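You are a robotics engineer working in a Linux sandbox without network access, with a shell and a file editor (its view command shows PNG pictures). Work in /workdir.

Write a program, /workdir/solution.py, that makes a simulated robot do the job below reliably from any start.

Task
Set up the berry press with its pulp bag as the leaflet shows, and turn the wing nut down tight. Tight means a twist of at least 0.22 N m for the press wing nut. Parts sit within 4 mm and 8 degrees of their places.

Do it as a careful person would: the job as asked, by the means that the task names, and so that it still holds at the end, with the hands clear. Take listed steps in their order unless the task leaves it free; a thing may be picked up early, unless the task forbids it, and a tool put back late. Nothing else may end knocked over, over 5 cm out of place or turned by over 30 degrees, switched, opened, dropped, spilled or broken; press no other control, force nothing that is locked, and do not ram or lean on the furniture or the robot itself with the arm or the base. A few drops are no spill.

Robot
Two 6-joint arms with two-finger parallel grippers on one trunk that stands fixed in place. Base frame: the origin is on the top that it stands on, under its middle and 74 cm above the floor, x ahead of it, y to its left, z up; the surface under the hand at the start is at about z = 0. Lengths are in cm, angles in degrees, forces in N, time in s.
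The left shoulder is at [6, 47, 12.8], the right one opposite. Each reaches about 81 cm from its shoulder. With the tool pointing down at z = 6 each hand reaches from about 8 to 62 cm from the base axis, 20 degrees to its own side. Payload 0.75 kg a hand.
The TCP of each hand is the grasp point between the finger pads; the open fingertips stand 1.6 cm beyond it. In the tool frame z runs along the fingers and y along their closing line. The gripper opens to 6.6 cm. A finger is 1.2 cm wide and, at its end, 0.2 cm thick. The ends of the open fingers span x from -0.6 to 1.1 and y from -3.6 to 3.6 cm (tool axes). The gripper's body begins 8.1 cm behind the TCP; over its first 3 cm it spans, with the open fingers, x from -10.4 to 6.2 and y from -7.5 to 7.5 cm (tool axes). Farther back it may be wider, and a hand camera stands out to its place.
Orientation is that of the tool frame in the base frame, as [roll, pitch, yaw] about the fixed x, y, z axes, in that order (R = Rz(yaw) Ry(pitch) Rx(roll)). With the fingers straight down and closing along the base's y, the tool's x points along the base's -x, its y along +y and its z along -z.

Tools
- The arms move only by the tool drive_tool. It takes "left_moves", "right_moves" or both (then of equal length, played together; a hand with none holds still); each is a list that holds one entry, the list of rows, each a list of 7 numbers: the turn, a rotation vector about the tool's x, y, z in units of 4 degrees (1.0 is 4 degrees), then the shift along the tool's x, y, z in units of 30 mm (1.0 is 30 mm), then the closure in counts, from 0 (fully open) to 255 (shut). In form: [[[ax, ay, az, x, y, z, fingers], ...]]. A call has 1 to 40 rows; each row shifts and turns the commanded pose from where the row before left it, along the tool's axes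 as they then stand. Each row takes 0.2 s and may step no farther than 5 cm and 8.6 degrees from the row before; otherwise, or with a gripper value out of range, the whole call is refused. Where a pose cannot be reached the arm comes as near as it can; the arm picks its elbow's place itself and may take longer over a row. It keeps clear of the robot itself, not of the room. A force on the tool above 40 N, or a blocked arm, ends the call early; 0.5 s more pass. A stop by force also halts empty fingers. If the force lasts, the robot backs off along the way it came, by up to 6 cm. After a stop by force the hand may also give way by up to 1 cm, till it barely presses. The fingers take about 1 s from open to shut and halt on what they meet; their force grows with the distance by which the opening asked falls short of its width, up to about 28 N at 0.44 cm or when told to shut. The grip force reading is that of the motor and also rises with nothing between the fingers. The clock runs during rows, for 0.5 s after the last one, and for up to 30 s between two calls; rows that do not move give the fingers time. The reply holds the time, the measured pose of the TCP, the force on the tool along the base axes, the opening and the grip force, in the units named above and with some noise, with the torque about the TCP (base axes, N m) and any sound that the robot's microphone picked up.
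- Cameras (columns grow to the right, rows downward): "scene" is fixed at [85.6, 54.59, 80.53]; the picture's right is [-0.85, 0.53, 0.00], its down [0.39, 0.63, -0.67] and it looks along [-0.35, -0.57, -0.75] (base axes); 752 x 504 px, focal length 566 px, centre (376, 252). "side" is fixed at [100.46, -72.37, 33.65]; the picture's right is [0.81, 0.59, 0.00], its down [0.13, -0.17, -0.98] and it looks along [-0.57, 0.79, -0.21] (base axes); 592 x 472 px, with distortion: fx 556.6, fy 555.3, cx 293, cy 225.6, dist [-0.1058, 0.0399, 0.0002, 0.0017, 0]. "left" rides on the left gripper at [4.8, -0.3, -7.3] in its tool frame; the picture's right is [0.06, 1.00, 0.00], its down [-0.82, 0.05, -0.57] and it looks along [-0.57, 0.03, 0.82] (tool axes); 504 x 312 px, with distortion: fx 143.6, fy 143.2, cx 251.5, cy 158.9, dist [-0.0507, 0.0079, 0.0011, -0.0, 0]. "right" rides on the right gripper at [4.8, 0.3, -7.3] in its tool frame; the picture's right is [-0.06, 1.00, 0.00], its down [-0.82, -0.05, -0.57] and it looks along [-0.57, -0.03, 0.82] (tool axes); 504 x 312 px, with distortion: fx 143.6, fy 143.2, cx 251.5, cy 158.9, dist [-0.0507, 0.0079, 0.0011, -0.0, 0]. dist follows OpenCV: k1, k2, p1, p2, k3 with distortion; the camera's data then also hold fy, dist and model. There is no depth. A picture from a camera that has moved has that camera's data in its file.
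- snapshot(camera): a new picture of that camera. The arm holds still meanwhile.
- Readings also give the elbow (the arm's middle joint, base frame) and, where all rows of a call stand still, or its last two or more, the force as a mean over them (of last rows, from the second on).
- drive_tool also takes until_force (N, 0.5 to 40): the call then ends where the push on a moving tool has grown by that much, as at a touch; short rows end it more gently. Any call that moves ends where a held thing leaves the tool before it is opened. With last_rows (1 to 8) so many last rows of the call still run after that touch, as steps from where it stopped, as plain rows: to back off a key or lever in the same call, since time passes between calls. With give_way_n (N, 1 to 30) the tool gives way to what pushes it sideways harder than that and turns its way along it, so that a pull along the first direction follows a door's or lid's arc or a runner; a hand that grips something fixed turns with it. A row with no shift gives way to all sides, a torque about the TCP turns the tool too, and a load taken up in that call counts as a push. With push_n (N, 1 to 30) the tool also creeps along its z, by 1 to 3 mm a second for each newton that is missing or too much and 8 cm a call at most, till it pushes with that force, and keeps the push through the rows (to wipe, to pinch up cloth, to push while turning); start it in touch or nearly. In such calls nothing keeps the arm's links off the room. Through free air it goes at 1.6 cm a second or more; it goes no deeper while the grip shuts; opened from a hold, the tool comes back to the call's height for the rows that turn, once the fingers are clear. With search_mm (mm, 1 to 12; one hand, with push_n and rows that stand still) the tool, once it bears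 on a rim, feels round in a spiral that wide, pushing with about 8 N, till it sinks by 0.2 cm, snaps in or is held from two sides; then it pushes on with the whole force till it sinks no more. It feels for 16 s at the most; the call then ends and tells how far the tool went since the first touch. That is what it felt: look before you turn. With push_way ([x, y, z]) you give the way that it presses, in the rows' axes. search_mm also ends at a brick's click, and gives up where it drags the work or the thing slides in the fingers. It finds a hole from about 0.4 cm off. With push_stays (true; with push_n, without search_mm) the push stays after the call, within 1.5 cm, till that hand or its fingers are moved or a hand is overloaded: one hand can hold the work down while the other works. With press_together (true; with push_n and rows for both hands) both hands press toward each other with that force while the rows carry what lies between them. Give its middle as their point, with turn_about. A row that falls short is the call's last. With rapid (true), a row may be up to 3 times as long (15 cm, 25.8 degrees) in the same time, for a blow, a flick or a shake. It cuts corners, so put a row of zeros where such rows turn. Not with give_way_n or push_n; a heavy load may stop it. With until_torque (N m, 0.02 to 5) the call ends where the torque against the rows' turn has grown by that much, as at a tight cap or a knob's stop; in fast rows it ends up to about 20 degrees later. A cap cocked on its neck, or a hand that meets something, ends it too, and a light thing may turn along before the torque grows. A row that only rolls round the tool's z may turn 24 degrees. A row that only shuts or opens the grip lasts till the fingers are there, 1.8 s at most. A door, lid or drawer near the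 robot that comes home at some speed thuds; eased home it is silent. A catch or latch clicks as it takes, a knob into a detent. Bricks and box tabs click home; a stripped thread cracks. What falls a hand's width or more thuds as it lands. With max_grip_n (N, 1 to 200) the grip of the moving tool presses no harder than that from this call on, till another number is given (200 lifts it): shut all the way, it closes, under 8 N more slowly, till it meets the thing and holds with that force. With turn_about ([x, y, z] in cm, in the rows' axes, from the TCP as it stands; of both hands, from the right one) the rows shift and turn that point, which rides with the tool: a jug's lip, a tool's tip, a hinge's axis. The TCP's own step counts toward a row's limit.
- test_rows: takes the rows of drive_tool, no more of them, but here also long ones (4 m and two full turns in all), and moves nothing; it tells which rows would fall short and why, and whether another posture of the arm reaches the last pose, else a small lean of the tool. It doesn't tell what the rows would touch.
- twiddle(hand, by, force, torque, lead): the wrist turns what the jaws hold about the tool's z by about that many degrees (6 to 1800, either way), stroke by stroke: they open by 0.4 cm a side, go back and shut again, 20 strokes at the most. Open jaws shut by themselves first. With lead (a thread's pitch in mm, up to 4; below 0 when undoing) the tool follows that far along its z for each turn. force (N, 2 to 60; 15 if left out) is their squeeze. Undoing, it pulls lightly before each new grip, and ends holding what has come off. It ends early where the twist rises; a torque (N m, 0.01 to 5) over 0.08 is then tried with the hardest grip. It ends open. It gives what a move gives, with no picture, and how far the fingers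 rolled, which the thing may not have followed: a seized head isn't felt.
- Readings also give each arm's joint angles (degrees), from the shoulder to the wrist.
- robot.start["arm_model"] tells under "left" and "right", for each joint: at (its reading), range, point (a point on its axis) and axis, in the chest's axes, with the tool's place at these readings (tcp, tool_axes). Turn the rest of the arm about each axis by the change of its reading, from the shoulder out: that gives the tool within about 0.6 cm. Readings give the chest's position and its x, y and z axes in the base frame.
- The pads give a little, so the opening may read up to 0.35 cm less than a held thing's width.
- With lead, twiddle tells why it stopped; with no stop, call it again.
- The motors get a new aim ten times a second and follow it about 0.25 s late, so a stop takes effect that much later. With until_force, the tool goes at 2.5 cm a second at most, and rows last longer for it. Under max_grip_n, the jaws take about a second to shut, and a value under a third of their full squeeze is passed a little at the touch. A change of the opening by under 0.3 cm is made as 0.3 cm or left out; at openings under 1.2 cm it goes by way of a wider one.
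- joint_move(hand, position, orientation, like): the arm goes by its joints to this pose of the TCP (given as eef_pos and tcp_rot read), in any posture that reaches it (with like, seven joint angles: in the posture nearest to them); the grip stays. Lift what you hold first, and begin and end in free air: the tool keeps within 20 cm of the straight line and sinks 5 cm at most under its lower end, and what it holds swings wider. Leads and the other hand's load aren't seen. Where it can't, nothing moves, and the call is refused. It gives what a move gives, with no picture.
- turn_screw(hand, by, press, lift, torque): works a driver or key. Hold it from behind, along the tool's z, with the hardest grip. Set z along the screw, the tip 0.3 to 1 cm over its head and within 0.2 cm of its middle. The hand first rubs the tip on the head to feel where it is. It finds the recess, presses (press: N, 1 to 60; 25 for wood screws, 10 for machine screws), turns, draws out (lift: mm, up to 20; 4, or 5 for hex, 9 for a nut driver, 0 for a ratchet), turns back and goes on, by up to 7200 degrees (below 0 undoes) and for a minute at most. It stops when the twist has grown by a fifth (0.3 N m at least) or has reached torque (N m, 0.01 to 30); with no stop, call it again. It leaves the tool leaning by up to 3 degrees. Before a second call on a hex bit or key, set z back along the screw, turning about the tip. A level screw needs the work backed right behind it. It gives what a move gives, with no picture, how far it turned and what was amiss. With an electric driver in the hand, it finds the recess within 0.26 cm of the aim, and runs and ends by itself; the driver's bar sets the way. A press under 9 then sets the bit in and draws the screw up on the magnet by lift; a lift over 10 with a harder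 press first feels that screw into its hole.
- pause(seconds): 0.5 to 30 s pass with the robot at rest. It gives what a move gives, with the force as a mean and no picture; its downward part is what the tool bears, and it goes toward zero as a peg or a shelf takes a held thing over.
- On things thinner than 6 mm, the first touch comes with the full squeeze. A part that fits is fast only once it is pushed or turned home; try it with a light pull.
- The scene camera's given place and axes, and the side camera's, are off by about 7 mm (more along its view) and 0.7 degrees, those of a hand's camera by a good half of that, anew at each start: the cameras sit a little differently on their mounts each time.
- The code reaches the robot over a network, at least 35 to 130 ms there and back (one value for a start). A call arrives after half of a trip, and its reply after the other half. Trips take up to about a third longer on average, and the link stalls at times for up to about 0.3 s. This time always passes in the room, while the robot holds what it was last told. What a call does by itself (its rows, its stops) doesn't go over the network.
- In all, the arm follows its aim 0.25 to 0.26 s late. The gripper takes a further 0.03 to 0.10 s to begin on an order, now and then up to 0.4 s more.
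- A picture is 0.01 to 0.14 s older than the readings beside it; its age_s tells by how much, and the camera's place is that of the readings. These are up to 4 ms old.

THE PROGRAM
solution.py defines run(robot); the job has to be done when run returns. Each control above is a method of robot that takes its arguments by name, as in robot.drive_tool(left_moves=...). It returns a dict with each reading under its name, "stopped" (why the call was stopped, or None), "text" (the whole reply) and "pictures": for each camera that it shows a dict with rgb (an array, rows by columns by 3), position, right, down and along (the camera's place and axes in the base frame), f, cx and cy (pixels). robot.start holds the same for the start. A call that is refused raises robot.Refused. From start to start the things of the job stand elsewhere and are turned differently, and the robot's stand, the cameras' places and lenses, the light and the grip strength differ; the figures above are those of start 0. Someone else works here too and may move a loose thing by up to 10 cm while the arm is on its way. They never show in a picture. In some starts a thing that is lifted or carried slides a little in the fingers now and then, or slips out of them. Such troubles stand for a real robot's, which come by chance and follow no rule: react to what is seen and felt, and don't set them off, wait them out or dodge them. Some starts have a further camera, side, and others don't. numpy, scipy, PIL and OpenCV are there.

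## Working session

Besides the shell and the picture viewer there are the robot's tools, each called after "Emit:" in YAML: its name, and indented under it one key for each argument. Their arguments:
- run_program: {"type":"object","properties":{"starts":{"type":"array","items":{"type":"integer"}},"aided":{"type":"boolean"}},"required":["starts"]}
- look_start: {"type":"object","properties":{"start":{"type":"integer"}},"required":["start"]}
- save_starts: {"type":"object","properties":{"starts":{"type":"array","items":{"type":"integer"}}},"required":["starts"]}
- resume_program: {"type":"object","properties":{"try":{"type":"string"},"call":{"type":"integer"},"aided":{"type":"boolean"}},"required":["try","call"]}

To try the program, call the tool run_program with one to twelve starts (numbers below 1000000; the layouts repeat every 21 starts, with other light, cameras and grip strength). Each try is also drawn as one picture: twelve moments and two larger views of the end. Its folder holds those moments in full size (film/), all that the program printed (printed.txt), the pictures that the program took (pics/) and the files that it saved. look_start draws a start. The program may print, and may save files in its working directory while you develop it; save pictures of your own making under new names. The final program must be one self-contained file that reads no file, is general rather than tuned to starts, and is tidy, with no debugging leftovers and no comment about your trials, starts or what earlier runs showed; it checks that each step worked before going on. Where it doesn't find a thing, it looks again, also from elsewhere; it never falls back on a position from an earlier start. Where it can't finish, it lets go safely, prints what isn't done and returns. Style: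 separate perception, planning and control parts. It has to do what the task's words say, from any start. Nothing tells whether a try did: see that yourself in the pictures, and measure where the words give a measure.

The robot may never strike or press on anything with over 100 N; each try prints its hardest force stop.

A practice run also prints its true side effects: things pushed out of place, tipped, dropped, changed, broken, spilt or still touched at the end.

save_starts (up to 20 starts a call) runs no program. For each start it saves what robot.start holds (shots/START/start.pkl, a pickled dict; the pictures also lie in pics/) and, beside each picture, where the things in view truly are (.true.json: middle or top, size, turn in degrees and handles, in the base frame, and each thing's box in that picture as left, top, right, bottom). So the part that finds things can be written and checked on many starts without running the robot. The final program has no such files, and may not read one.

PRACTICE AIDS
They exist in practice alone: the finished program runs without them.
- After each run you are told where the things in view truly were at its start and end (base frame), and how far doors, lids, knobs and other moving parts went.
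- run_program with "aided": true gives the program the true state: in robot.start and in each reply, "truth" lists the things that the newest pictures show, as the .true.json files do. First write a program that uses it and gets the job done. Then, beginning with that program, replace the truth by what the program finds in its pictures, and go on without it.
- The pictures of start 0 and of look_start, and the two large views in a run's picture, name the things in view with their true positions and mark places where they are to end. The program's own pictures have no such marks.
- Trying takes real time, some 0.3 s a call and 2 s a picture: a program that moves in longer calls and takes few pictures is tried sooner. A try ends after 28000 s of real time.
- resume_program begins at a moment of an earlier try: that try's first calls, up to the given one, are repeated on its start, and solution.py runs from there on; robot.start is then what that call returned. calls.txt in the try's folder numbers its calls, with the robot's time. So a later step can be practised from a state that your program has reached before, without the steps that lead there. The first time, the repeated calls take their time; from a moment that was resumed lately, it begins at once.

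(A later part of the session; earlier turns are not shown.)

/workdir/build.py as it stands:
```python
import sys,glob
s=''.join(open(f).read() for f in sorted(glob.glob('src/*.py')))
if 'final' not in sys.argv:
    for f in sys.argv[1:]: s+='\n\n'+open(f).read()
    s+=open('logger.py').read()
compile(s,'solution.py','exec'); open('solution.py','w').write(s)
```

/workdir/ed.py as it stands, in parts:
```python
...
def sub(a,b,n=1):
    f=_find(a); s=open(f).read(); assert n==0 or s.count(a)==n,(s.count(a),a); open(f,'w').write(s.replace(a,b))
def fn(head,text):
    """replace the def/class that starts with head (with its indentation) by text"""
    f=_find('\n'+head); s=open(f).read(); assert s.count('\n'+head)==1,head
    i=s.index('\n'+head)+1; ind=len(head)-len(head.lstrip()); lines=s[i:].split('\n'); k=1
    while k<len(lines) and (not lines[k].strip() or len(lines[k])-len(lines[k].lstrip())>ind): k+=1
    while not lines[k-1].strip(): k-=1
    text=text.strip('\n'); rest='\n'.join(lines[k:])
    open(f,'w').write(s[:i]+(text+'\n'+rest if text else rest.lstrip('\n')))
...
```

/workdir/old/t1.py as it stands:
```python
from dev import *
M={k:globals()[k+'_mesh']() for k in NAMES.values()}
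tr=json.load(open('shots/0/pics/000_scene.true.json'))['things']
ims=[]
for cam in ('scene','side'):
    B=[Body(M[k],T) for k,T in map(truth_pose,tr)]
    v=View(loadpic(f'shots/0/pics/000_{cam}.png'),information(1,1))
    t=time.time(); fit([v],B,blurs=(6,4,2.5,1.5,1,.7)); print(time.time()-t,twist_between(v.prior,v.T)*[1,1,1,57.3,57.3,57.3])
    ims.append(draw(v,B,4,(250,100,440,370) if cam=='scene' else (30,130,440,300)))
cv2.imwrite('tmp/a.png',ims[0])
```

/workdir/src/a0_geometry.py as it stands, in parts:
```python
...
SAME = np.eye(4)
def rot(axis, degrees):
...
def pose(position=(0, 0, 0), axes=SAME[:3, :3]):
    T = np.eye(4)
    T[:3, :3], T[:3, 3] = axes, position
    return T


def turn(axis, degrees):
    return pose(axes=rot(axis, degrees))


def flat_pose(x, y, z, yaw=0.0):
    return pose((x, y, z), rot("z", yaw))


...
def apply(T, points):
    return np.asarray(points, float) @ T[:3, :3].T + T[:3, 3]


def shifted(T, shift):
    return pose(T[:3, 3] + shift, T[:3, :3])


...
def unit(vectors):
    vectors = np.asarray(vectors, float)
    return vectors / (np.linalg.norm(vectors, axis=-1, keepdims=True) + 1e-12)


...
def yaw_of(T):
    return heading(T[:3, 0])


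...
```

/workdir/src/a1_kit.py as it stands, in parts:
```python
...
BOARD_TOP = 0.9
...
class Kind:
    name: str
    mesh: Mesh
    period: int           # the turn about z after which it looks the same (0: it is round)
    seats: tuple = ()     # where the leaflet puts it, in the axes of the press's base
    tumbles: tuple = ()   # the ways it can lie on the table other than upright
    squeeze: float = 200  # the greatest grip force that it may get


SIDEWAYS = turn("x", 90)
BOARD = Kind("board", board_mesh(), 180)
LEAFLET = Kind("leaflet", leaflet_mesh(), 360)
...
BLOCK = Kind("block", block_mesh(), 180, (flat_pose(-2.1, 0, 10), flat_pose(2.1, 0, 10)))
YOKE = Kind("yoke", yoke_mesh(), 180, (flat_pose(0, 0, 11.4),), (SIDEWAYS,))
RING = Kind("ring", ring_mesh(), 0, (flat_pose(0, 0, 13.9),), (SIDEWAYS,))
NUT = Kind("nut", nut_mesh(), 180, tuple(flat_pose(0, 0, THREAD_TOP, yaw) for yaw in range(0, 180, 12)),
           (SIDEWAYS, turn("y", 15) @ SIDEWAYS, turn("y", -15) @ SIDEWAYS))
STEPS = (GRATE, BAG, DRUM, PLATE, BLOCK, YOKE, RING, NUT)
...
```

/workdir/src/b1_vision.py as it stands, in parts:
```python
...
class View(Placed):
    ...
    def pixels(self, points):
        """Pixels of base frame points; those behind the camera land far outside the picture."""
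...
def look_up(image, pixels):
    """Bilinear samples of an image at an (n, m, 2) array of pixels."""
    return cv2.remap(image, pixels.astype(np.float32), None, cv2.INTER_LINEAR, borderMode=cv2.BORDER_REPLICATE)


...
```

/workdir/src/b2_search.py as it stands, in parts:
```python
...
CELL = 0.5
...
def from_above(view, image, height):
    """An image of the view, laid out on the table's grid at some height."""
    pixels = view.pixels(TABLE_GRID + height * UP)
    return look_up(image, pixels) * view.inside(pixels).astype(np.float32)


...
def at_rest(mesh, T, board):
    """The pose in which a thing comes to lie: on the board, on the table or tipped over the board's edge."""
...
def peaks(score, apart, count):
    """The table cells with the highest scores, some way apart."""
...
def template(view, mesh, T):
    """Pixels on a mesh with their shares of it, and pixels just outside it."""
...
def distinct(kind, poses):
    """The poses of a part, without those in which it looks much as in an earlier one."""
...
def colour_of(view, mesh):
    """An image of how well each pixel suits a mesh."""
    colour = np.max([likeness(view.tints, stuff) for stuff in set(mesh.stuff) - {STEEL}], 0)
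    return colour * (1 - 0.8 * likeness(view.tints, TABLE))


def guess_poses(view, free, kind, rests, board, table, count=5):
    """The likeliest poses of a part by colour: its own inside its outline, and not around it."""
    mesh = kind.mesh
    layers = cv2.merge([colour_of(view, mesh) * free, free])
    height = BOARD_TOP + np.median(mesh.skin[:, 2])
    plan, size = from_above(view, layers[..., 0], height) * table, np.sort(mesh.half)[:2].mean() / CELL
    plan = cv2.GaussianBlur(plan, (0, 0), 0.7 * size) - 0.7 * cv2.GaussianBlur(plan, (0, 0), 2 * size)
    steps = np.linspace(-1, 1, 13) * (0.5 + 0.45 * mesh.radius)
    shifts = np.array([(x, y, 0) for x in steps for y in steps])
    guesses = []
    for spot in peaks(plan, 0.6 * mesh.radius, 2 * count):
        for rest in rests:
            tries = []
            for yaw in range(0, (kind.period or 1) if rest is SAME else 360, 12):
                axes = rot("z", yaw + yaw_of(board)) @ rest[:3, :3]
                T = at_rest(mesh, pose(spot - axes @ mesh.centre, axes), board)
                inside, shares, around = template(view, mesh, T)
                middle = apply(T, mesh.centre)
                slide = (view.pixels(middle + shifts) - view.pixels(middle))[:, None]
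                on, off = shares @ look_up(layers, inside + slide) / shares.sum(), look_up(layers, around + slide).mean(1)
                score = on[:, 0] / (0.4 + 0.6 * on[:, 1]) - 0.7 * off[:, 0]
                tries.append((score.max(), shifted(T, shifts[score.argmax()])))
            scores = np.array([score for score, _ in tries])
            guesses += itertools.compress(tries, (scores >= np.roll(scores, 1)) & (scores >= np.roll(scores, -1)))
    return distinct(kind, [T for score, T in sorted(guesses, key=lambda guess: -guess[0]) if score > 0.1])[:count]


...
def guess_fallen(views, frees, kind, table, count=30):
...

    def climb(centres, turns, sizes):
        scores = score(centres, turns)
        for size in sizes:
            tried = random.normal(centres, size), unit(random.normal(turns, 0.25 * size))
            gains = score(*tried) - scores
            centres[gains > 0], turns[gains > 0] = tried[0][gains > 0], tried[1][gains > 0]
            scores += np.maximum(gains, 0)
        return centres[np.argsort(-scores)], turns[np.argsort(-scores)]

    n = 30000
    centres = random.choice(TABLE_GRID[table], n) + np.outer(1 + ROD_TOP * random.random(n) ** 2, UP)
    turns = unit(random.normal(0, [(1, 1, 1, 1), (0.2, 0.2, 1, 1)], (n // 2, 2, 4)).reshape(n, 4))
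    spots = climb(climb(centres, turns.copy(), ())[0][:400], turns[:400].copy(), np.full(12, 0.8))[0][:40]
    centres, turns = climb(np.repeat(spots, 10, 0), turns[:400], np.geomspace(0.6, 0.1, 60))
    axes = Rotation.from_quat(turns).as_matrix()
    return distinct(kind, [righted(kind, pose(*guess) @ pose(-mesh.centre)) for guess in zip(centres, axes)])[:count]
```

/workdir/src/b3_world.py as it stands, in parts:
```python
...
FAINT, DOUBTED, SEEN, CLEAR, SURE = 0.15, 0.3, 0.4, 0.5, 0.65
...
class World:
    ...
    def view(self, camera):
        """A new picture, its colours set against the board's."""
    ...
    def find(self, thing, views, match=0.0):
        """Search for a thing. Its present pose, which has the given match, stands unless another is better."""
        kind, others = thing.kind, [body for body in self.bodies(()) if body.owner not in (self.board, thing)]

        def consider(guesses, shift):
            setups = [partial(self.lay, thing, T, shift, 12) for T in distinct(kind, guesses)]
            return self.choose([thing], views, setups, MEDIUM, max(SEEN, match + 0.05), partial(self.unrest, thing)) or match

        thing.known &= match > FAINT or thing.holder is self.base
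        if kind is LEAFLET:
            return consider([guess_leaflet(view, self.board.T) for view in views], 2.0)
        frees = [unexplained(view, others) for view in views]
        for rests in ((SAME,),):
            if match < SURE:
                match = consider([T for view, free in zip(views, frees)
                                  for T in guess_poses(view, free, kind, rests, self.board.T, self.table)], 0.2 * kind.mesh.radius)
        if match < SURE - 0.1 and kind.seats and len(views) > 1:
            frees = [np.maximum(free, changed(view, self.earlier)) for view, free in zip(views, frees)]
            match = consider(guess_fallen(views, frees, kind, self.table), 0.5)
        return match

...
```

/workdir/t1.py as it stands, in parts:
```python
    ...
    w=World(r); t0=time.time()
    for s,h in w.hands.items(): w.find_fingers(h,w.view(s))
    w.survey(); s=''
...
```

```bash
cd /workdir && cat src/e0_task.py; cat dev.py ed.py ex11.py
```

```text
# =============================================================================
# Task: the leaflet's steps
# =============================================================================

MOST_TRIES = 12
SNUG, FIRM = 0.3, 0.42
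# Tolerances for a part's misfit. A part under others shows less of itself, so it is judged more leniently.
ARRIVED, SEATED, COVERED, ASKEW = (0.25, 0.22, 3.5, 3), (0.36, 0.27, 4, 5), (0.52, 0.4, 6, 7), (1.5, 0.3, 5, 25)
LOOKOUTS = ((48, 14, 30), (34, 44, 24), (52, 42, 22))
NUDGES = [np.zeros(3)] * 2 + [rot("z", 137 * k)[:, 0] * (0.12 + 0.02 * k) for k in range(9)]


def goal_of(transfer):
    return transfer.support.T @ transfer.target


def is_at_target(transfer, tolerance):
    return (misfit(transfer.thing.kind, transfer.thing.T, goal_of(transfer)) < tolerance).all()


def has_slid(transfer):
    slide = transfer.thing.place.T @ transfer.grip.tool
    return np.greater(gap_between(pose(PINCH), slide @ pose(PINCH)), (0.4, 9)).any()


class Job:
    def __init__(self, robot):
        self.world = World(robot)
        self.arms = {hand: Arm(robot, self.world, side) for side, hand in self.world.hands.items()}
        self.tight = False

    def get_ready(self):
        """Move the hands out of the way, and find the board and all that is on it."""
        for hand, arm in self.arms.items():
            arm.drive(joint_line(hand.q, ready_posture(hand), 2.2, eased=True))
        if not any(self.world.discover(camera) for camera in 3 * list(self.world.stands)):
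            raise Setback("the board is out of sight")
        self.world.survey()

    def recalibrate(self):
        for hand, arm in self.arms.items():
            if arm.is_ready() and not self.world.held_by(hand):
                self.world.calibrate(hand)

    def views(self, arm):
        return [self.world.view(camera) for camera in (arm.side, *self.world.stands)]

    def look(self, arm, blurs=MEDIUM):
        return self.world.update(self.views(arm), blurs)

    def look_around(self, things):
        """Look for some things from other places too, until they are found."""
        for lookout, (hand, arm) in itertools.product(LOOKOUTS, self.arms.items()):
            if all(thing.known for thing in things):
                return
            with suppress(Setback):
                arm.travel(ready_posture(hand, *lookout))
                self.world.survey()
            self.withdraw()

    def seat_of(self, thing, tolerance=SEATED):
        """The seat in which a part sits, or None."""
        T = inv(self.world.base.T) @ thing.T
        if thing.kind is NUT:
            seats = [flat_pose(0, 0, np.clip(T[2, 3], NUT_HOME, THREAD_TOP), yaw_of(T))]
        else:
            seats = thing.kind.seats
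        fitting = [seat for seat in seats if (misfit(thing.kind, T, seat) < tolerance).all()]
        return fitting[0] if thing.known and fitting else None

    def free_seats(self, thing):
        taken = [id(self.seat_of(other, ASKEW)) for other in self.world.stack() if other is not thing]
        return [seat for seat in thing.kind.seats if id(seat) not in taken]

    def grasp(self, transfer):
        """Close a hand on a part, looking at it on the way in."""
        world, thing, hand, arm = self.world, transfer.thing, transfer.hand, self.arms[transfer.hand]
        thing.place.T = thing.place.T @ transfer.twin

        def approach(back):
            return backed_off(thing.T @ skewed(transfer.grip.tool, transfer.skew), back)

        arm.open(transfer.opening)
        arm.travel(hand.joints_for(approach(BACK_OFF)))
        if not world.confirm(thing, self.views(arm)):
            raise Setback(f"the {thing.kind.name} isn't where it was")
        arm.glide(approach(2.0))
        arm.settle(approach(2.0), tolerance=0.15)
        world.update([world.view(arm.side)])
        arm.glide(approach(0.0), 0.4)
        arm.settle(approach(0.0), tolerance=0.1)
        arm.close(thing.kind.squeeze)
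        if not -0.5 < hand.width - transfer.grip.width < 0.5 + abs(transfer.skew) / 25:
            raise Setback(f"the fingers closed badly on the {thing.kind.name}")
        if thing.kind is BLOCK and (hand.width > BLOCK_GAUGE) != (transfer.grip.width > BLOCK_GAUGE):
            thing.place.T = rolled_over(thing.place.T)
        holds = [inv(hand.tool()) @ swung(thing.T, apply(hand.tool(), PINCH), yielded)
                 for yielded in np.linspace(transfer.skew, 0, 1 + abs(transfer.skew) // 7)]
        world.put(thing, holds[0], spread(0.2, 3), hand)
        world.find_in_hand(thing, [world.view(arm.side)], holds)

    def move(self, transfer):
        """Take a part to its target. One that is only askew there is slid into line without being lifted."""
        if transfer.thing.holder is not transfer.hand:
            self.grasp(transfer)
        if is_at_target(transfer, ASKEW):
            self.align(transfer)
        else:
            self.lift(transfer.thing)
            transfer = self.carry(transfer)
            self.lower(transfer)
        self.release(transfer)

    def lift(self, thing):
        arm = self.arms[thing.holder]
        arm.glide(shifted(arm.hand.tool(), rise_from(self.world, thing.kind, thing.T) * UP))
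        self.world.find_in_hand(thing, self.views(arm))

    def carry(self, transfer):
        """Bring a held part over its target, planning anew where it slides. Returns the transfer that got it there."""
        world, thing = self.world, transfer.thing
        for _ in range(6):
            arm = self.arms[transfer.hand]
            if not has_slid(transfer):
                rise = 0 if transfer.sequel else rise_from(world, thing.kind, goal_of(transfer))
                arm.travel(arm.hand.joints_for(shifted(goal_of(transfer), rise * UP) @ inv(thing.place.T)))
                world.find_in_hand(thing, self.views(arm))
            if has_slid(transfer) or not (world.stack() or world.confirm(world.base, self.views(arm))):
                transfer = self.plan([thing])
            elif transfer.sequel:
                transfer = transfer.sequel
                self.grasp(transfer)
                arm.open(arm.hand.width + 1.0)
                arm.glide(backed_off(arm.hand.tool()))
                arm.travel(ready_posture(arm.hand))
                world.find_in_hand(thing, self.views(self.arms[transfer.hand]))
            else:
                return transfer
        raise Setback(f"the {thing.kind.name} keeps sliding in the fingers")

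    def lower(self, transfer):
        """Lower a held part onto its target. Where it catches, lift it a little, look and aim anew."""
        world, thing, arm = self.world, transfer.thing, self.arms[transfer.hand]
        height = top = rise_from(world, thing.kind, goal_of(transfer)) - 1.0
        arm.bring(thing, shifted(goal_of(transfer), (top + 0.3) * UP), 0.12)
        self.look(arm)
        for nudge in NUDGES:
            entry = shifted(way_in(Room(world, arm.hand, thing), thing.mesh, goal_of(transfer), height), nudge)
            arm.bring(thing, shifted(entry, height * UP), 0.05)
            if arm.descend(entry @ inv(thing.place.T)) < 0.25:
                self.align(transfer)
            world.jostle()
            world.find_in_hand(thing, self.views(arm))
            if is_at_target(transfer, ARRIVED):
                return
            height = min(max(thing.T[2, 3] - goal_of(transfer)[2, 3], 0) + 0.5, top + 1)
        raise Setback(f"the {thing.kind.name} doesn't go down")

    def align(self, transfer):
        thing = transfer.thing
        goal = min(alike(thing.kind, goal_of(transfer)), key=lambda T: gap_between(T, thing.T)[1])
        self.arms[transfer.hand].bring(thing, shifted(goal, 0.05 * UP), 0.07)

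    def release(self, transfer):
        world, thing, arm = self.world, transfer.thing, self.arms[transfer.hand]
        arm.open(arm.hand.width + 0.7)
        if transfer.support is world.base:
            world.put(thing, transfer.target @ inv(poise(thing.kind)), spread(0.2, 3), world.base)
        else:
            world.lay(thing, goal_of(transfer), 0.3, 4)
        world.jostle()
        arm.back_away()
        self.look(arm)

    def plan(self, things, whim=0.0, direct=True):
        """The best transfer for one of some like parts."""
        seen = [thing for thing in things if thing.known]
        for berth in (WIDE_BERTH, NARROW_BERTH):
            planners = [TransferPlanner(self.world, thing, self.free_seats(thing), whim, berth) for thing in seen]
            transfers = [planner.solve(direct) for planner in planners]
            if direct and not any(transfer and transfer.cost < 7 + whim for transfer in transfers):
                transfers += [planner.solve_in_air() for planner in planners]
            if any(transfers):
                return min(filter(None, transfers), key=lambda transfer: transfer.cost)
        raise Setback(f"the {things[0].kind.name} is out of {'reach' if seen else 'sight'}")

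    def play(self):
        """How far the nut still has to go down."""
        return self.world.all(NUT)[0].place.T[2, 3] - NUT_HOME

    def stroke(self, arm, fork, idle):
        """Turn the nut until the hand's roll runs out or the nut is tight. Returns the twist reached."""
        world, hand, nut, roll = self.world, arm.hand, fork.nut, fork.entry()
        arm.drive(joint_line(arm.wanted, hand.joints_for(fork.tool(roll, fork.BACK)), 2.0, eased=True))
        arm.settle(fork.tool(roll, fork.BACK), tolerance=0.2)
        arm.glide(fork.tool(roll))
        arm.settle(fork.tool(roll), tolerance=0.15)
        twists = [0.0, 0.0]
        while roll < fork.LAST_ROLL and np.mean(twists[-2:]) < FIRM and np.sum(np.greater(twists, SNUG)) < 8:
            step = 2 if twists[-1] > 0.12 else 6 if self.play() < 0.22 else 28
            arm.learn(arm.wanted + (hand.q - arm.wanted) * np.eye(6)[5], 0.2)
            rolls = np.linspace(roll, min(roll + step, fork.LAST_ROLL), 3 + step // 12)[1:]
            arm.drive([hand.joints_for(fork.tool(roll)) for roll in rolls])
            roll = rolls[-1]
            idle.append(hand.twist)
            twists.append(hand.twist - np.median(idle))
        arm.glide(fork.tool(roll - 15))
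        arm.glide(fork.tool(roll - 15, fork.BACK))
        turned_by = max(roll - fork.SLACK - fork.entry(), 0)
        nut.place.T = nut.place.T @ flat_pose(0, 0, -PITCH * turned_by / 360, -turned_by)
        world.belief.loosen(nut.place, spread(0.05, (1, 1, 12)))
        world.jostle()
        self.look(arm)
        return np.sort(twists)[-2:].mean()

    def tighten(self):
        fork, idle = Fork(self.world), []
        arm = self.arms[fork.hand]
        arm.open(fork.OPENING)
        arm.travel(fork.hand.joints_for(fork.tool(fork.entry(), fork.BACK)))
        self.look(arm)
        for _ in range(20):
            twist = self.stroke(arm, fork, idle)
            if self.seat_of(fork.nut, ASKEW) is None:
                raise Setback("the nut isn't straight on its thread")
            if twist > SNUG and self.play() > 0.3:
                raise Setback("the nut binds before it is down")
            if twist > SNUG:
                self.tight = True
                return

    def recover(self):
        """After a setback: put down what is held, and draw an empty hand away from whatever it is near."""
        for hand, arm in self.arms.items():
            thing = self.world.held_by(hand)
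            if thing:
                with suppress(Setback):
                    self.lift(thing)
                    transfer = self.carry(self.plan([thing], direct=False))
                    self.lower(transfer)
                    self.release(transfer)
            elif not arm.is_ready():
                with suppress(Setback):
                    arm.open(hand.width + 0.7 * (arm.closure == SHUT))
                    arm.back_away()

    def withdraw(self):
        """Bring the empty hands back to where they wait."""
        for hand, arm in self.arms.items():
            for attempt in range(3):
                if not arm.is_ready() and not self.world.held_by(hand):
                    with suppress(Setback):
                        if attempt:
                            arm.back_away()
                        arm.travel(ready_posture(hand))
                        arm.open(WIDEST)

    def let_go(self):
        """Set down whatever is still held, right below the hand."""
        for hand, arm in self.arms.items():
            if self.world.held_by(hand):
                with suppress(Setback):
                    arm.descend(shifted(hand.tool(), -apply(hand.tool(), PINCH) * UP))
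                self.world.lose(hand)
        self.recover()
        self.withdraw()

    def undone(self):
        """The parts that aren't in their seats, in the leaflet's order."""
        return [thing for kind in STEPS for thing in self.world.all(kind)
                if self.seat_of(thing, SEATED if thing in self.world.stack(1) else COVERED) is None]

    def next_step(self):
        """A name for what comes next, and the action, which takes the number of earlier tries at it."""
        loose, stack = self.undone(), self.world.stack()
        if not loose or NUT not in (thing.kind for thing in loose):
            return "tighten the nut", lambda tries: self.tighten()
        if stack and STEPS.index(stack[-1].kind) > STEPS.index(loose[0].kind):
            return f"take off the {stack[-1].kind.name}", partial(self.handle, stack[-1:], False)
        return f"seat the {loose[0].kind.name}", partial(self.handle, [t for t in loose if t.kind is loose[0].kind], True)

    def handle(self, things, direct, tries):
        """Move one of some like parts on by one leg of its way. After some tries, vary the choice of ways."""
        self.look_around([self.world.base, self.world.leaflet] + things)
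        if not (self.world.base.known and self.world.leaflet.known):
            raise Setback("the press or its leaflet is out of sight")
        self.move(self.plan(things, 0.2 * max(tries - 2, 0), direct))

    def work(self):
        """Follow the leaflet, always taking up the first step that isn't done."""
        tries, setbacks = Counter(), 0
        self.get_ready()
        while not self.tight:
            name, action = self.next_step()
            if tries[name] == MOST_TRIES:
                raise Setback(f"couldn't {name}")
            try:
                action(tries[name])
                setbacks = 0
            except Setback as setback:
                print("Setback:", setback)
                setbacks += 1
                self.recover()
            tries[name] += 1
            self.withdraw()
            if setbacks and setbacks % 3 == 0:
                self.recalibrate()
            self.world.survey()


def run(robot):
    job = Job(robot)
    try:
        job.work()
    except (Setback, robot.Refused) as reason:
        print("Giving up:", reason)
        job.let_go()
    left = [f"the {thing.kind.name} isn't in its place" for thing in job.undone()] + ["the nut isn't tight"] * (not job.tight)
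    print("Not done: " + "; ".join(left) if left else "The press is set up and its wing nut is tight.")
import json,glob,pickle,os,time,sys
from mont import mont
for f in sorted(glob.glob('/workdir/src/*.py')): exec(compile(open(f).read(),f,'exec'))
np.set_printoptions(precision=2,suppress=True,linewidth=190,legacy='1.25')
import collections; NAMES=collections.defaultdict(str,{'berry press base':'base','drain grate':'grate','berry pulp bag':'bag','slatted press drum':'drum','half-round press plate':'plate','press block':'block','press yoke':'yoke','thrust ring':'ring','press wing nut':'nut','leaflet':'leaflet','project board':'board'})
def draw(view,bodies,scale=3,crop=None,col=(0,255,0),gain=1):
    im=cv2.resize(cv2.convertScaleAbs(view.rgb[:,:,::-1],alpha=gain),None,fx=scale,fy=scale,interpolation=cv2.INTER_CUBIC)
    for b in bodies:
        if not b.traced: continue
        o=Outline(view,b,bodies,spacing=max(1,5/scale),most=2000)
        for p in np.round((o.pixels+0.5)*scale-0.5).astype(int): im[p[1]:p[1]+1+(scale>2),p[0]:p[0]+1+(scale>2)]=col
    if crop is not None:
        x,y,w,h=[int(v*scale) for v in crop]; x=max(0,min(x,im.shape[1]-w)); y=max(0,min(y,im.shape[0]-h)); im=im[y:y+h,x:x+w]
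    return im
def around(view,p,w,h=None):
    p=view.pixels(np.asarray(p,float)); h=h or w; return (p[0]-w/2,p[1]-h/2,w,h)
def loadlog(run): return pickle.load(open(sorted(glob.glob(f'/workdir/runs/{run}/log.pkl') or glob.glob(f'/workdir/runs/{run}*/log.pkl'))[0],'rb'))
def pic(p):
    p=dict(p); p['rgb']=cv2.imdecode(p['rgb'],cv2.IMREAD_COLOR); return p
class Still:
    def __init__(s,n): s.start=pickle.load(open(f'shots/{n}/start.pkl','rb')); s.truth=json.load(open(f'shots/{n}/pics/000_scene.true.json'))['things']
    def snapshot(s,camera): return s.start
def error(thing,truth):
    c=apply(thing.T,thing.mesh.centre); ts=[t for t in truth if NAMES[t['name']]==thing.kind.name]
    if not ts: return None
    t=min(ts,key=lambda t:np.linalg.norm(c-t['centre'])); d=c-t['centre']
    if thing.kind is BASE: d[2]=thing.T[2,3]-.9
    return np.r_[d,wrap(yaw_of(thing.T)-t['yaw'],thing.kind.period) if thing.kind.period else 0,tilt_of(thing.T)-t['tilt']]
class Replay:
    """steps through a log; .pics(w) yields (index,camera) after feeding the replies to w"""
    def __init__(s,run):
        s.log=loadlog(run); s.start=dict(s.log[0][2]); s.start['pictures']={c:pic(p) for c,p in s.start['pictures'].items()}; s.now=dict(s.start['pictures'])
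    def snapshot(s,camera): return {'pictures':s.now}
    def pics(s,w):
        for i,(name,k,d) in enumerate(s.log):
            if name in('start','note'): continue
            if name=='snapshot': c=k['camera']; s.now[c]=pic(d['pictures'][c]); yield i,c
            elif 'left_eef_pos' in d: w.take(d)
def tw(T): t=twist_between(SAME,T); return np.r_[t[:3],np.degrees(t[3:])]
def sd(w,u): t=np.sqrt(np.diag(w.belief.P)[u.slot]); return np.r_[t[:3],np.degrees(t[3:])]
def put_truth(w,truth,noise=.3):
    used=set()
    for t in w.things:
        for k,u in enumerate(truth):
            if NAMES[u['name']]==t.kind.name and k not in used:
                used.add(k); R=rot('z',u['yaw']); T=pose(np.array(u['centre'])-R@t.mesh.centre,R)
                if t is w.board: T[2,3]=.9; w.put(t,T,spread((2,2,0),(0,0,2)))
                else: w.lay(t,at_rest(t.mesh,T,w.board.T),1.5,8)
                break
def truth_world(n):
    r=Still(n); w=World(r); tr=list(r.truth)
    for c in ('side','left','right'):
        for u in json.load(open(f'shots/{n}/pics/000_{c}.true.json'))['things']:
            if not any(u['centre']==t['centre'] for t in tr): tr.append(u)
    put_truth(w,tr); w.leaflet.place.T=pose((0,16.4,0))
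    for h in w.hands.values(): h.q=ready_posture(h)
    B=flat_pose(*w.base.T[:3,3],yaw_of(w.board.T)); P,K=w.all(PLATE),w.all(BLOCK)
    if np.cos(np.radians(yaw_of(P[0].T)-yaw_of(B)))<np.cos(np.radians(yaw_of(P[1].T)-yaw_of(B))): P=P[::-1]
    return w,[(t,B@s) for t,s in [(w.all(GRATE)[0],flat_pose(0,0,2.8)),(w.all(BAG)[0],flat_pose(0,0,3.33)),(w.all(DRUM)[0],flat_pose(0,0,2.8)),(P[0],flat_pose(0,0,7.33)),(P[1],flat_pose(0,0,7.33,180)),(K[0],flat_pose(-2.1,0,9.9)),(K[1],flat_pose(2.1,0,9.9)),(w.all(YOKE)[0],flat_pose(0,0,11.9)),(w.all(RING)[0],flat_pose(0,0,14.35)),(w.all(NUT)[0],flat_pose(0,0,16,30))]]
def loadfind(f):
    class U(pickle.Unpickler):
        def persistent_load(s,n): return eval(n)
    w,t,views,m,truth=U(open(f,'rb')).load(); return w,t,views,m,[u for T in truth for u in T]
import glob,re
def _find(t):
    fs=[f for f in sorted(glob.glob('/workdir/src/*.py')) if t in open(f).read()]
    assert len(fs)==1,(len(fs),t)
    return fs[0]
def sub(a,b,n=1):
    f=_find(a); s=open(f).read(); assert n==0 or s.count(a)==n,(s.count(a),a); open(f,'w').write(s.replace(a,b))
def fn(head,text):
    """replace the def/class that starts with head (with its indentation) by text"""
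    f=_find('\n'+head); s=open(f).read(); assert s.count('\n'+head)==1,head
    i=s.index('\n'+head)+1; ind=len(head)-len(head.lstrip()); lines=s[i:].split('\n'); k=1
    while k<len(lines) and (not lines[k].strip() or len(lines[k])-len(lines[k].lstrip())>ind): k+=1
    while not lines[k-1].strip(): k-=1
    text=text.strip('\n'); rest='\n'.join(lines[k:])
    open(f,'w').write(s[:i]+(text+'\n'+rest if text else rest.lstrip('\n')))
def before(head,text):
    f=_find('\n'+head); s=open(f).read(); assert s.count('\n'+head)==1,head
    i=s.index('\n'+head)+1; open(f,'w').write(s[:i]+text.strip('\n')+('\n\n' if head[0]==' ' else '\n\n\n')+s[i:])
# development only: lets parts fall on purpose, to practise the recovery
import pickle,time
DROP=np.random.default_rng(int(time.time()*1000)); DROPPED=Counter()
_travel=Arm.travel
def travel(a,q):
    t=a.world.held_by(a.hand)
    if t and not DROPPED[t] and DROP.random()<P_DROP and t.kind.name not in SPARED:
        DROPPED[t]+=1
        stops=Room(a.world,a.hand).route(a.hand.q,q,a.hand.width)
        if stops:
            path=[p for x,y in zip(stops,stops[1:]) if not np.allclose(x,y) for p in joint_line(x,y,2.2)]
            a.drive(path[:max(1,int(len(path)*DROP.uniform(*SHARE)))])
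            a.open(a.hand.width+1.6); a.drive([a.wanted]*3); print('DROP',t.kind.name,np.round(apply(inv(a.world.base.T),t.T[:3,3]))); a.close(t.kind.squeeze)
    _travel(a,q)
Arm.travel=travel
P_DROP=.6; SHARE=(.4,1.1); SPARED=()
```

```bash
cd /workdir && cp -r src old/src_036 && cat > /tmp/e.py <<'EOF'
import sys; sys.path.insert(0,'/workdir')
from ed import *
sub('''        for rests in ((SAME,),):
            if match < SURE:
                match = consider([T for view, free in zip(views, frees)
                                  for T in guess_poses(view, free, kind, rests, self.board.T, self.table)], 0.2 * kind.mesh.radius)
''','''        if match < SURE:
            guesses = [guess_upright(view, free, kind, self.board.T, self.table) for view, free in zip(views, frees)]
            match = consider(sum(guesses, []), 0.2 * kind.mesh.radius)
''')
fn('def guess_poses(','''
def guess_upright(view, free, kind, board, table, count=5):
    """The likeliest poses of an upright part by colour: its own inside its outline, and not around it."""
    mesh = kind.mesh
    layers = cv2.merge([colour_of(view, mesh) * free, free])
    height = BOARD_TOP + np.median(mesh.skin[:, 2])
    plan, size = from_above(view, layers[..., 0], height) * table, np.sort(mesh.half)[:2].mean() / CELL
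    plan = cv2.GaussianBlur(plan, (0, 0), 0.7 * size) - 0.7 * cv2.GaussianBlur(plan, (0, 0), 2 * size)
    steps = np.linspace(-1, 1, 13) * (0.5 + 0.45 * mesh.radius)
    shifts = np.array([(x, y, 0) for x in steps for y in steps])

    def best_near(spot, axes):
        T = at_rest(mesh, pose(spot - axes @ mesh.centre, axes), board)
        inside, shares, around = template(view, mesh, T)
        middle = apply(T, mesh.centre)
        slide = (view.pixels(middle + shifts) - view.pixels(middle))[:, None]
        on, off = shares @ look_up(layers, inside + slide) / shares.sum(), look_up(layers, around + slide).mean(1)
        score = on[:, 0] / (0.4 + 0.6 * on[:, 1]) - 0.7 * off[:, 0]
        return score.max(), shifted(T, shifts[score.argmax()])

    guesses = []
    for spot in peaks(plan, 0.6 * mesh.radius, 2 * count):
        tries = [best_near(spot, rot("z", yaw + yaw_of(board))) for yaw in range(0, kind.period or 1, 12)]
        scores = np.array([score for score, _ in tries])
        guesses += itertools.compress(tries, (scores >= np.roll(scores, 1)) & (scores >= np.roll(scores, -1)))
    return distinct(kind, [T for score, T in sorted(guesses, key=lambda guess: -guess[0]) if score > 0.1])[:count]
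''')
sub("    tumbles: tuple = ()   # the ways it can lie on the table other than upright\n","")
sub('SIDEWAYS = turn("x", 90)\n','')
sub('(flat_pose(0, 0, 11.4),), (SIDEWAYS,))','(flat_pose(0, 0, 11.4),))')
sub('(flat_pose(0, 0, 13.9),), (SIDEWAYS,))','(flat_pose(0, 0, 13.9),))')
sub('''for yaw in range(0, 180, 12)),
           (SIDEWAYS, turn("y", 15) @ SIDEWAYS, turn("y", -15) @ SIDEWAYS))''','for yaw in range(0, 180, 12)))')
sub('''    def climb(centres, turns, sizes):
        scores = score(centres, turns)
        for size in sizes:
            tried = random.normal(centres, size), unit(random.normal(turns, 0.25 * size))
            gains = score(*tried) - scores
            centres[gains > 0], turns[gains > 0] = tried[0][gains > 0], tried[1][gains > 0]
            scores += np.maximum(gains, 0)
        return centres[np.argsort(-scores)], turns[np.argsort(-scores)]
''','''    def climb(centres, turns, sizes):
        """Centres and turns after random steps of these sizes, each kept where it scores higher; the best first."""
        centres, turns, scores = centres.copy(), turns.copy(), score(centres, turns)
        for size in sizes:
            tried = random.normal(centres, size), unit(random.normal(turns, 0.25 * size))
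            gains = score(*tried) - scores
            centres[gains > 0], turns[gains > 0] = tried[0][gains > 0], tried[1][gains > 0]
            scores += np.maximum(gains, 0)
        return centres[np.argsort(-scores)], turns[np.argsort(-scores)]
''')
sub('''    spots = climb(climb(centres, turns.copy(), ())[0][:400], turns[:400].copy(), np.full(12, 0.8))[0][:40]
    centres, turns = climb(np.repeat(spots, 10, 0), turns[:400], np.geomspace(0.6, 0.1, 60))
''','''    centres = centres[np.argsort(-score(centres, turns))]
    centres, _ = climb(centres[:400], turns[:400], np.full(12, 0.8))
    centres, turns = climb(np.repeat(centres[:40], 10, 0), turns[:400], np.geomspace(0.6, 0.1, 60))
''')
EOF
python /tmp/e.py && sed -i 's/    for s,h in w.hands.items(): w.find_fingers(h,w.view(s))/    w.discover("scene")/' t1.py && sed -i 's/n>34/n>14/g; s/n<=34/n<=14/g' logger.py && grep -ln "guess_poses\|find_fingers" *.py; export OMP_NUM_THREADS=1 OPENBLAS_NUM_THREADS=1; ls shots | wc -l; (timeout 560 python t1.py "range(0,40,2)" > tmp/o1.txt 2>&1 & timeout 560 python t1.py "range(1,40,2)" > tmp/o2.txt 2>&1; wait); cat tmp/o1.txt tmp/o2.txt
```

```text
solution.py
t12.py
t13.py
t2.py
t3.py
40
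0 21s [0.1 0.3 0.1 0.7 0.2] baseyaw 0.0 
2 23s [0.2 0.1 0.1 0.5 0.6] baseyaw -0.4  bag 0.50
4 19s [0.4 0.1 0.1 0.7 0.1] baseyaw -0.4 
6 22s [0.3 0.3 0.1 0.5 0.2] baseyaw -0.3 
8 20s [0.1 0.2 0.1 0.5 3.8] baseyaw 0.4 
10 20s [0.3 0.2 0.1 0.8 0.2] baseyaw -0.7 
12 18s [0.4 0.2 0.1 1.1 0.1] baseyaw -0.1 
14 22s [0.1 0.1 0.1 0.4 2.2] baseyaw 0.3  bag 0.54
16 21s [0.3 0.2 0.4 0.7 4.7] baseyaw 0.5 
18 22s [0.3 0.2 0.1 0.5 3.1] baseyaw 0.1 
20 22s [0.4 0.6 0.1 0.9 0.1] baseyaw 0.8  bag 0.54
22 22s [1.3 0.6 0.4 0.8 6.1] baseyaw 0.5  drum 0.55
24 20s [0.3 0.2 0.1 1.2 1.1] baseyaw -0.1 
26 18s [0.4 0.8 0.2 0.7 2.7] baseyaw 0.0 
28 24s [0.3 0.4 0.2 0.4 3.2] baseyaw -0.3 
30 21s [0.1 0.6 0.6 0.5 3.6] baseyaw -0.1 
32 20s [0.5 0.2 0.1 0.6 1. ] baseyaw 0.2 
34 24s [0.4 0.4 0.1 0.4 0.7] baseyaw 0.2  drum 0.52
36 21s [0.2 0.1 0.1 0.7 2.4] baseyaw 0.6 
38 22s [0.4 0.2 0.  0.6 0.9] baseyaw -0.1 
1 22s [0.3 0.2 0.1 0.3 1.1] baseyaw -0.2  bag 0.54
3 18s [0.8 0.2 0.1 1.1 0.7] baseyaw -0.0 
5 20s [0.1 0.3 0.1 0.7 2.2] baseyaw 0.6 
7 26s [0.2 0.2 0.1 0.3 1.7] baseyaw 0.1  bag 0.54
9 23s [0.1 0.3 0.2 0.5 1.2] baseyaw -0.0  bag 0.54 ring 0.55
11 21s [0.7 0.2 0.1 1.2 1.1] baseyaw 0.9 
13 19s [0.3 0.2 0.1 0.5 1.1] baseyaw 0.4 
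15 22s [0.3 0.2 0.1 0.5 1.3] baseyaw 0.4  bag 0.55
17 19s [0.4 0.2 0.1 0.8 2.1] baseyaw -0.0 
19 21s [0.3 0.2 0.1 0.4 0.1] baseyaw 0.4 
21 19s [0.2 0.2 0.1 0.6 0.3] baseyaw 0.2 
23 19s [0.2 0.2 0.1 0.8 1.5] baseyaw -0.2 
25 20s [0.2 0.1 0.1 0.2 0.1] baseyaw -0.0 
27 20s [0.3 0.5 0.1 0.8 0.2] baseyaw -0.7 
29 24s [0.1 0.1 0.1 0.5 1.1] baseyaw 0.5  bag 0.50 drum 0.55
31 23s [0.1 0.1 0.1 0.5 3.9] baseyaw -0.5  bag 0.53
33 19s [0.5 0.4 0.1 1.1 0.1] baseyaw -0.2 
35 23s [0.1 0.1 0.1 0.6 1.9] baseyaw 0.5  bag 0.53
37 20s [0.1 0.2 0.2 0.7 3.6] baseyaw 0.3 
39 21s [0.1 0.1 0.1 0.6 1.6] baseyaw 0.1 
```

```bash
cd /workdir && export OMP_NUM_THREADS=1 OPENBLAS_NUM_THREADS=1; python build.py; (timeout 570 python t1.py "range(0,40,2)" noside > tmp/o1.txt 2>&1 & timeout 570 python t1.py "range(1,40,2)" noside > tmp/o2.txt 2>&1; wait); cat tmp/o1.txt tmp/o2.txt | awk '{print}' | grep -c . ; grep -h "MISS\|WRONG\|no board\|Error" tmp/o1.txt tmp/o2.txt; cat tmp/o1.txt tmp/o2.txt | sort -t[ -k2 -r | head -5
```

```text
40
7 17s [0.4 0.2 0.3 0.5 6.6] baseyaw 0.4  nut(MISS)
33 20s [0.6 0.5 0.  1.6 0.4] baseyaw -0.2  plate(MISS)
22 19s [1.  0.6 0.2 0.8 5.8] baseyaw 0.4  drum 0.52
3 13s [0.8 0.2 0.1 0.9 0.6] baseyaw -0.1 
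12 13s [0.7 0.3 0.1 1.5 0.2] baseyaw -0.5 
34 21s [0.6 0.5 0.1 0.4 1.2] baseyaw 0.1  leaflet 0.49 drum 0.50
33 20s [0.6 0.5 0.  1.6 0.4] baseyaw -0.2  plate(MISS)
```

Emit:
run_program:
  starts: [12,18,19,20,3,8]
  aided: true

```text
start 12: the program ran to its end; ended at 1319 s after 1091 calls; force stops 0; side effects: none; picture: runs/036_start12/film.png
truly, at the start (base frame, cm): berry press base middle [42.9, -2.9, 9.3], turned 89.0 degrees; drain grate middle [56.3, -14.5, 2.2], turned 89.0 degrees; berry pulp bag middle [58.8, -29.4, 2.9], turned 28.0 degrees; slatted press drum middle [40.2, -28.3, 4.4], turned 110.0 degrees; half-round press plate middle [36.0, 14.2, 2.5], turned 89.0 degrees; press block middle [31.6, 24.4, 1.9], turned 99.0 degrees; half-round press plate middle [44.8, 29.9, 2.5], turned -16.0 degrees; press block middle [57.7, 19.0, 1.9], turned -169.0 degrees; press yoke middle [59.9, -2.8, 2.2], turned -176.0 degrees; thrust ring middle [49.9, 9.3, 1.4], turned -118.0 degrees; press wing nut middle [57.0, 28.2, 2.3], turned 171.0 degrees; leaflet middle [21.0, -2.6, 14.2], turned 89.0 degrees; project board middle [37.4, -2.8, 0.5], turned 89.0 degrees
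truly, at the end (base frame, cm): berry press base middle [42.9, -2.9, 9.3], turned 89.0 degrees; berry pulp bag middle [42.9, -3.0, 6.3], turned 84.0 degrees; slatted press drum middle [43.0, -2.9, 7.2], turned 55.0 degrees; half-round press plate middle [45.8, -2.9, 9.9], turned -91.0 degrees; press block middle [43.0, -4.9, 11.9], turned 89.0 degrees; half-round press plate middle [40.2, -2.9, 9.9], turned 89.0 degrees; press block middle [43.0, -0.9, 11.9], turned -91.0 degrees; press yoke middle [42.9, -2.9, 13.6], turned -91.0 degrees; thrust ring middle [43.0, -2.8, 15.4], turned -118.0 degrees; press wing nut middle [42.9, -2.9, 17.3], turned 98.0 degrees; project board middle [37.4, -2.8, 0.5], turned 89.0 degrees; leaflet middle [21.1, -2.6, 14.2], turned 89.0 degrees
[1091] The press is set up and its wing nut is tight.

start 18: the program ran to its end; ended at 1156 s after 994 calls; force stops 0; side effects: none; picture: runs/036_start18/film.png
truly, at the start (base frame, cm): berry press base middle [43.2, 4.1, 9.3], turned 93.0 degrees; drain grate middle [60.9, 0.3, 2.2], turned -129.0 degrees; berry pulp bag middle [58.2, -27.7, 2.9], turned -89.0 degrees; slatted press drum middle [42.0, -15.6, 4.4], turned -113.0 degrees; half-round press plate middle [35.2, 20.7, 2.5], turned 93.0 degrees; press block middle [28.6, 29.7, 1.9], turned 93.0 degrees; half-round press plate middle [45.4, 21.3, 2.5], turned -87.0 degrees; press block middle [46.9, 38.0, 1.9], turned 136.0 degrees; press yoke middle [54.8, 22.5, 2.2], turned -142.0 degrees; thrust ring middle [46.4, 30.4, 1.4], turned 54.0 degrees; press wing nut middle [60.0, 37.7, 2.3], turned -99.0 degrees; project board middle [37.7, 3.8, 0.5], turned 93.0 degrees; leaflet middle [21.4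, 2.9, 14.2], turned 93.0 degrees
truly, at the end (base frame, cm): berry press base middle [43.2, 4.1, 9.3], turned 93.0 degrees; berry pulp bag middle [43.0, 4.0, 6.3], turned -69.0 degrees; slatted press drum middle [43.2, 4.1, 7.2], turned 160.0 degrees; half-round press plate middle [40.5, 4.1, 9.9], turned 93.0 degrees; press block middle [43.2, 2.0, 11.9], turned -87.0 degrees; half-round press plate middle [45.8, 4.3, 9.9], turned -87.0 degrees; press block middle [43.1, 6.3, 11.9], turned 93.0 degrees; press yoke middle [43.2, 4.0, 13.6], turned -87.0 degrees; thrust ring middle [43.2, 4.2, 15.4], turned 5.0 degrees; press wing nut middle [43.2, 4.1, 17.3], turned -115.0 degrees; project board middle [37.7, 3.8, 0.5], turned 93.0 degrees; leaflet middle [21.4, 2.9, 14.2], turned 93.0 degrees
[994] The press is set up and its wing nut is tight.

start 19: the program ran to its end; ended at 1208 s after 992 calls; force stops 0; side effects: none; picture: runs/036_start19/film.png
truly, at the start (base frame, cm): berry press base middle [42.5, 3.0, 9.3], turned 96.0 degrees; drain grate middle [60.5, 2.9, 2.2], turned -38.0 degrees; berry pulp bag middle [57.7, -18.7, 2.9], turned 176.0 degrees; slatted press drum middle [41.4, -18.3, 4.4], turned 96.0 degrees; half-round press plate middle [33.5, 19.1, 2.5], turned 96.0 degrees; press block middle [37.5, 28.8, 1.9], turned 98.0 degrees; half-round press plate middle [43.7, 20.2, 2.5], turned -84.0 degrees; press block middle [45.2, 36.2, 1.9], turned -8.0 degrees; press yoke middle [55.7, 24.4, 2.2], turned -153.0 degrees; thrust ring middle [57.5, 14.5, 1.4], turned 137.0 degrees; press wing nut middle [54.7, 36.7, 2.3], turned -121.0 degrees; leaflet middle [20.7, 0.5, 14.2], turned 96.0 degrees; project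 board middle [37.0, 2.4, 0.5], turned 96.0 degrees
truly, at the end (base frame, cm): berry press base middle [42.6, 2.9, 9.3], turned 95.0 degrees; berry pulp bag middle [42.6, 2.9, 6.3], turned 180.0 degrees; slatted press drum middle [42.7, 2.9, 7.2], turned -2.0 degrees; half-round press plate middle [40.0, 2.8, 9.9], turned 94.0 degrees; press block middle [42.8, 0.9, 11.9], turned -85.0 degrees; half-round press plate middle [45.2, 3.2, 9.9], turned -85.0 degrees; press block middle [42.3, 5.1, 11.9], turned -85.0 degrees; press yoke middle [42.6, 3.0, 13.6], turned 95.0 degrees; thrust ring middle [42.6, 2.9, 15.4], turned 100.0 degrees; press wing nut middle [42.6, 2.9, 17.3], turned -113.0 degrees; project board middle [37.0, 2.3, 0.5], turned 96.0 degrees; leaflet middle [20.7, 0.5, 14.2], turned 96.0 degrees
[17]  find grate True was 0.11 moved 9.1 [ -9.4 -12.4   0. ] tilt 0
[17]     match 0.76 err 0.1 true tilt 0 z 2.2
[17] Setback: the grate isn't where it was
[992] The press is set up and its wing nut is tight.

start 20: the program ran to its end; ended at 1364 s after 1041 calls; force stops 0; side effects: none; picture: runs/036_start20/film.png
truly, at the start (base frame, cm): berry press base middle [46.2, -3.1, 9.3], turned 84.0 degrees; drain grate middle [62.8, -7.1, 2.2], turned 148.0 degrees; berry pulp bag middle [55.4, -34.0, 2.9], turned -34.0 degrees; slatted press drum middle [40.7, -23.7, 4.4], turned 84.0 degrees; half-round press plate middle [40.8, 14.5, 2.5], turned 84.0 degrees; press block middle [46.8, 23.2, 1.9], turned 86.0 degrees; half-round press plate middle [51.0, 13.5, 2.5], turned -96.0 degrees; press block middle [39.1, 26.4, 1.9], turned 160.0 degrees; press yoke middle [63.2, 27.4, 2.2], turned -24.0 degrees; thrust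 ring middle [67.0, 20.6, 1.4], turned 21.0 degrees; press wing nut middle [46.7, 27.3, 2.3], turned -3.0 degrees; leaflet middle [24.4, -1.0, 14.2], turned 84.0 degrees; project board middle [40.7, -2.6, 0.5], turned 84.0 degrees
truly, at the end (base frame, cm): berry press base middle [46.2, -3.1, 9.3], turned 84.0 degrees; berry pulp bag middle [46.1, -3.3, 6.3], turned 27.0 degrees; slatted press drum middle [46.3, -3.2, 7.2], turned 72.0 degrees; half-round press plate middle [43.5, -2.9, 9.9], turned 84.0 degrees; press block middle [46.1, -5.3, 11.9], turned -95.0 degrees; half-round press plate middle [48.9, -3.4, 9.9], turned -96.0 degrees; press block middle [46.4, -1.1, 11.9], turned -95.0 degrees; press yoke middle [46.3, -3.1, 13.6], turned -96.0 degrees; thrust ring middle [46.2, -3.0, 15.4], turned -15.0 degrees; press wing nut middle [46.2, -3.1, 17.3], turned -76.0 degrees; leaflet middle [24.4, -1.0, 14.2], turned 84.0 degrees; project board middle [40.7, -2.6, 0.5], turned 84.0 degrees
[1041] The press is set up and its wing nut is tight.

start 3: the program ran to its end; ended at 1299 s after 1064 calls; force stops 0; side effects: none; picture: runs/036_start3/film.png
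truly, at the start (base frame, cm): berry press base middle [40.7, 0.8, 9.3], turned 93.0 degrees; drain grate middle [54.9, -10.0, 2.2], turned 93.0 degrees; berry pulp bag middle [60.0, -25.3, 2.9], turned 92.0 degrees; slatted press drum middle [40.6, -25.4, 4.4], turned 153.0 degrees; half-round press plate middle [32.7, 17.3, 2.5], turned 93.0 degrees; press block middle [37.3, 26.8, 1.9], turned 95.0 degrees; half-round press plate middle [42.9, 17.9, 2.5], turned -87.0 degrees; press block middle [26.1, 29.7, 1.9], turned 19.0 degrees; press yoke middle [54.0, 20.7, 2.2], turned -6.0 degrees; thrust ring middle [62.8, -0.2, 1.0], turned -90.0 degrees; press wing nut middle [58.9, 27.4, 2.3], turned 161.0 degrees; leaflet middle [18.9, -0.5, 14.2], turned 93.0 degrees; project board middle [35.2, 0.5, 0.5], turned 93.0 degrees
truly, at the end (base frame, cm): berry press base middle [40.7, 0.9, 9.3], turned 92.0 degrees; berry pulp bag middle [40.7, 0.9, 6.3], turned 160.0 degrees; slatted press drum middle [40.5, 1.0, 7.2], turned 92.0 degrees; half-round press plate middle [38.0, 0.8, 9.9], turned 92.0 degrees; press block middle [40.6, 3.1, 11.9], turned -87.0 degrees; half-round press plate middle [43.3, 1.0, 9.9], turned -88.0 degrees; press block middle [40.8, -1.1, 11.9], turned 93.0 degrees; press yoke middle [40.8, 0.9, 13.6], turned -87.0 degrees; thrust ring middle [40.7, 0.9, 15.4], turned 5.0 degrees; press wing nut middle [40.7, 0.9, 17.3], turned 58.0 degrees; project board middle [35.2, 0.5, 0.5], turned 93.0 degrees; leaflet middle [18.9, -0.5, 14.2], turned 93.0 degrees
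[465] Setback: the left hand is empty
[475]  find block True was 0.00 moved 3.3 [29.9 13.  -0.1] tilt 0
[475]     match 0.74 err 0.9 true tilt 0 z 1.9
[1064] The press is set up and its wing nut is tight.

start 8: the program ran to its end; ended at 1388 s after 1161 calls; force stops 0; side effects: none; picture: runs/036_start8/film.png
truly, at the start (base frame, cm): berry press base middle [40.7, -3.1, 9.3], turned 85.0 degrees; drain grate middle [53.2, -15.6, 2.2], turned 85.0 degrees; berry pulp bag middle [50.9, -37.1, 2.9], turned -64.0 degrees; slatted press drum middle [35.5, -23.7, 4.4], turned 85.0 degrees; half-round press plate middle [39.3, 15.8, 2.5], turned 14.0 degrees; press block middle [40.8, 23.2, 1.9], turned 87.0 degrees; half-round press plate middle [63.0, 21.2, 2.5], turned 81.0 degrees; press block middle [32.0, 28.1, 1.9], turned -95.0 degrees; press yoke middle [59.7, 10.0, 2.2], turned 59.0 degrees; thrust ring middle [59.0, -4.0, 1.4], turned -119.0 degrees; press wing nut middle [54.6, 29.1, 2.3], turned -31.0 degrees; leaflet middle [18.9, -1.3, 14.2], turned 85.0 degrees; project board middle [35.2, -2.6, 0.5], turned 85.0 degrees
truly, at the end (base frame, cm): berry press base middle [40.7, -3.1, 9.3], turned 85.0 degrees; berry pulp bag middle [40.8, -3.2, 6.3], turned -115.0 degrees; slatted press drum middle [40.7, -3.0, 7.2], turned 35.0 degrees; half-round press plate middle [38.0, -2.9, 9.9], turned 85.0 degrees; press block middle [40.6, -5.3, 11.9], turned 86.0 degrees; half-round press plate middle [43.4, -3.4, 9.9], turned -95.0 degrees; press block middle [40.9, -1.1, 11.9], turned 86.0 degrees; press yoke middle [40.7, -3.0, 13.6], turned 86.0 degrees; thrust ring middle [40.7, -3.2, 15.4], turned -107.0 degrees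; press wing nut middle [40.7, -3.1, 17.3], turned -116.0 degrees; project board middle [35.2, -2.6, 0.5], turned 85.0 degrees; leaflet middle [18.9, -1.3, 14.2], turned 85.0 degrees
[98] Setback: the bag is out of reach
[691]     match 0.38 err 0.4 true tilt 0 z 1.4
[1161] The press is set up and its wing nut is tight.
```

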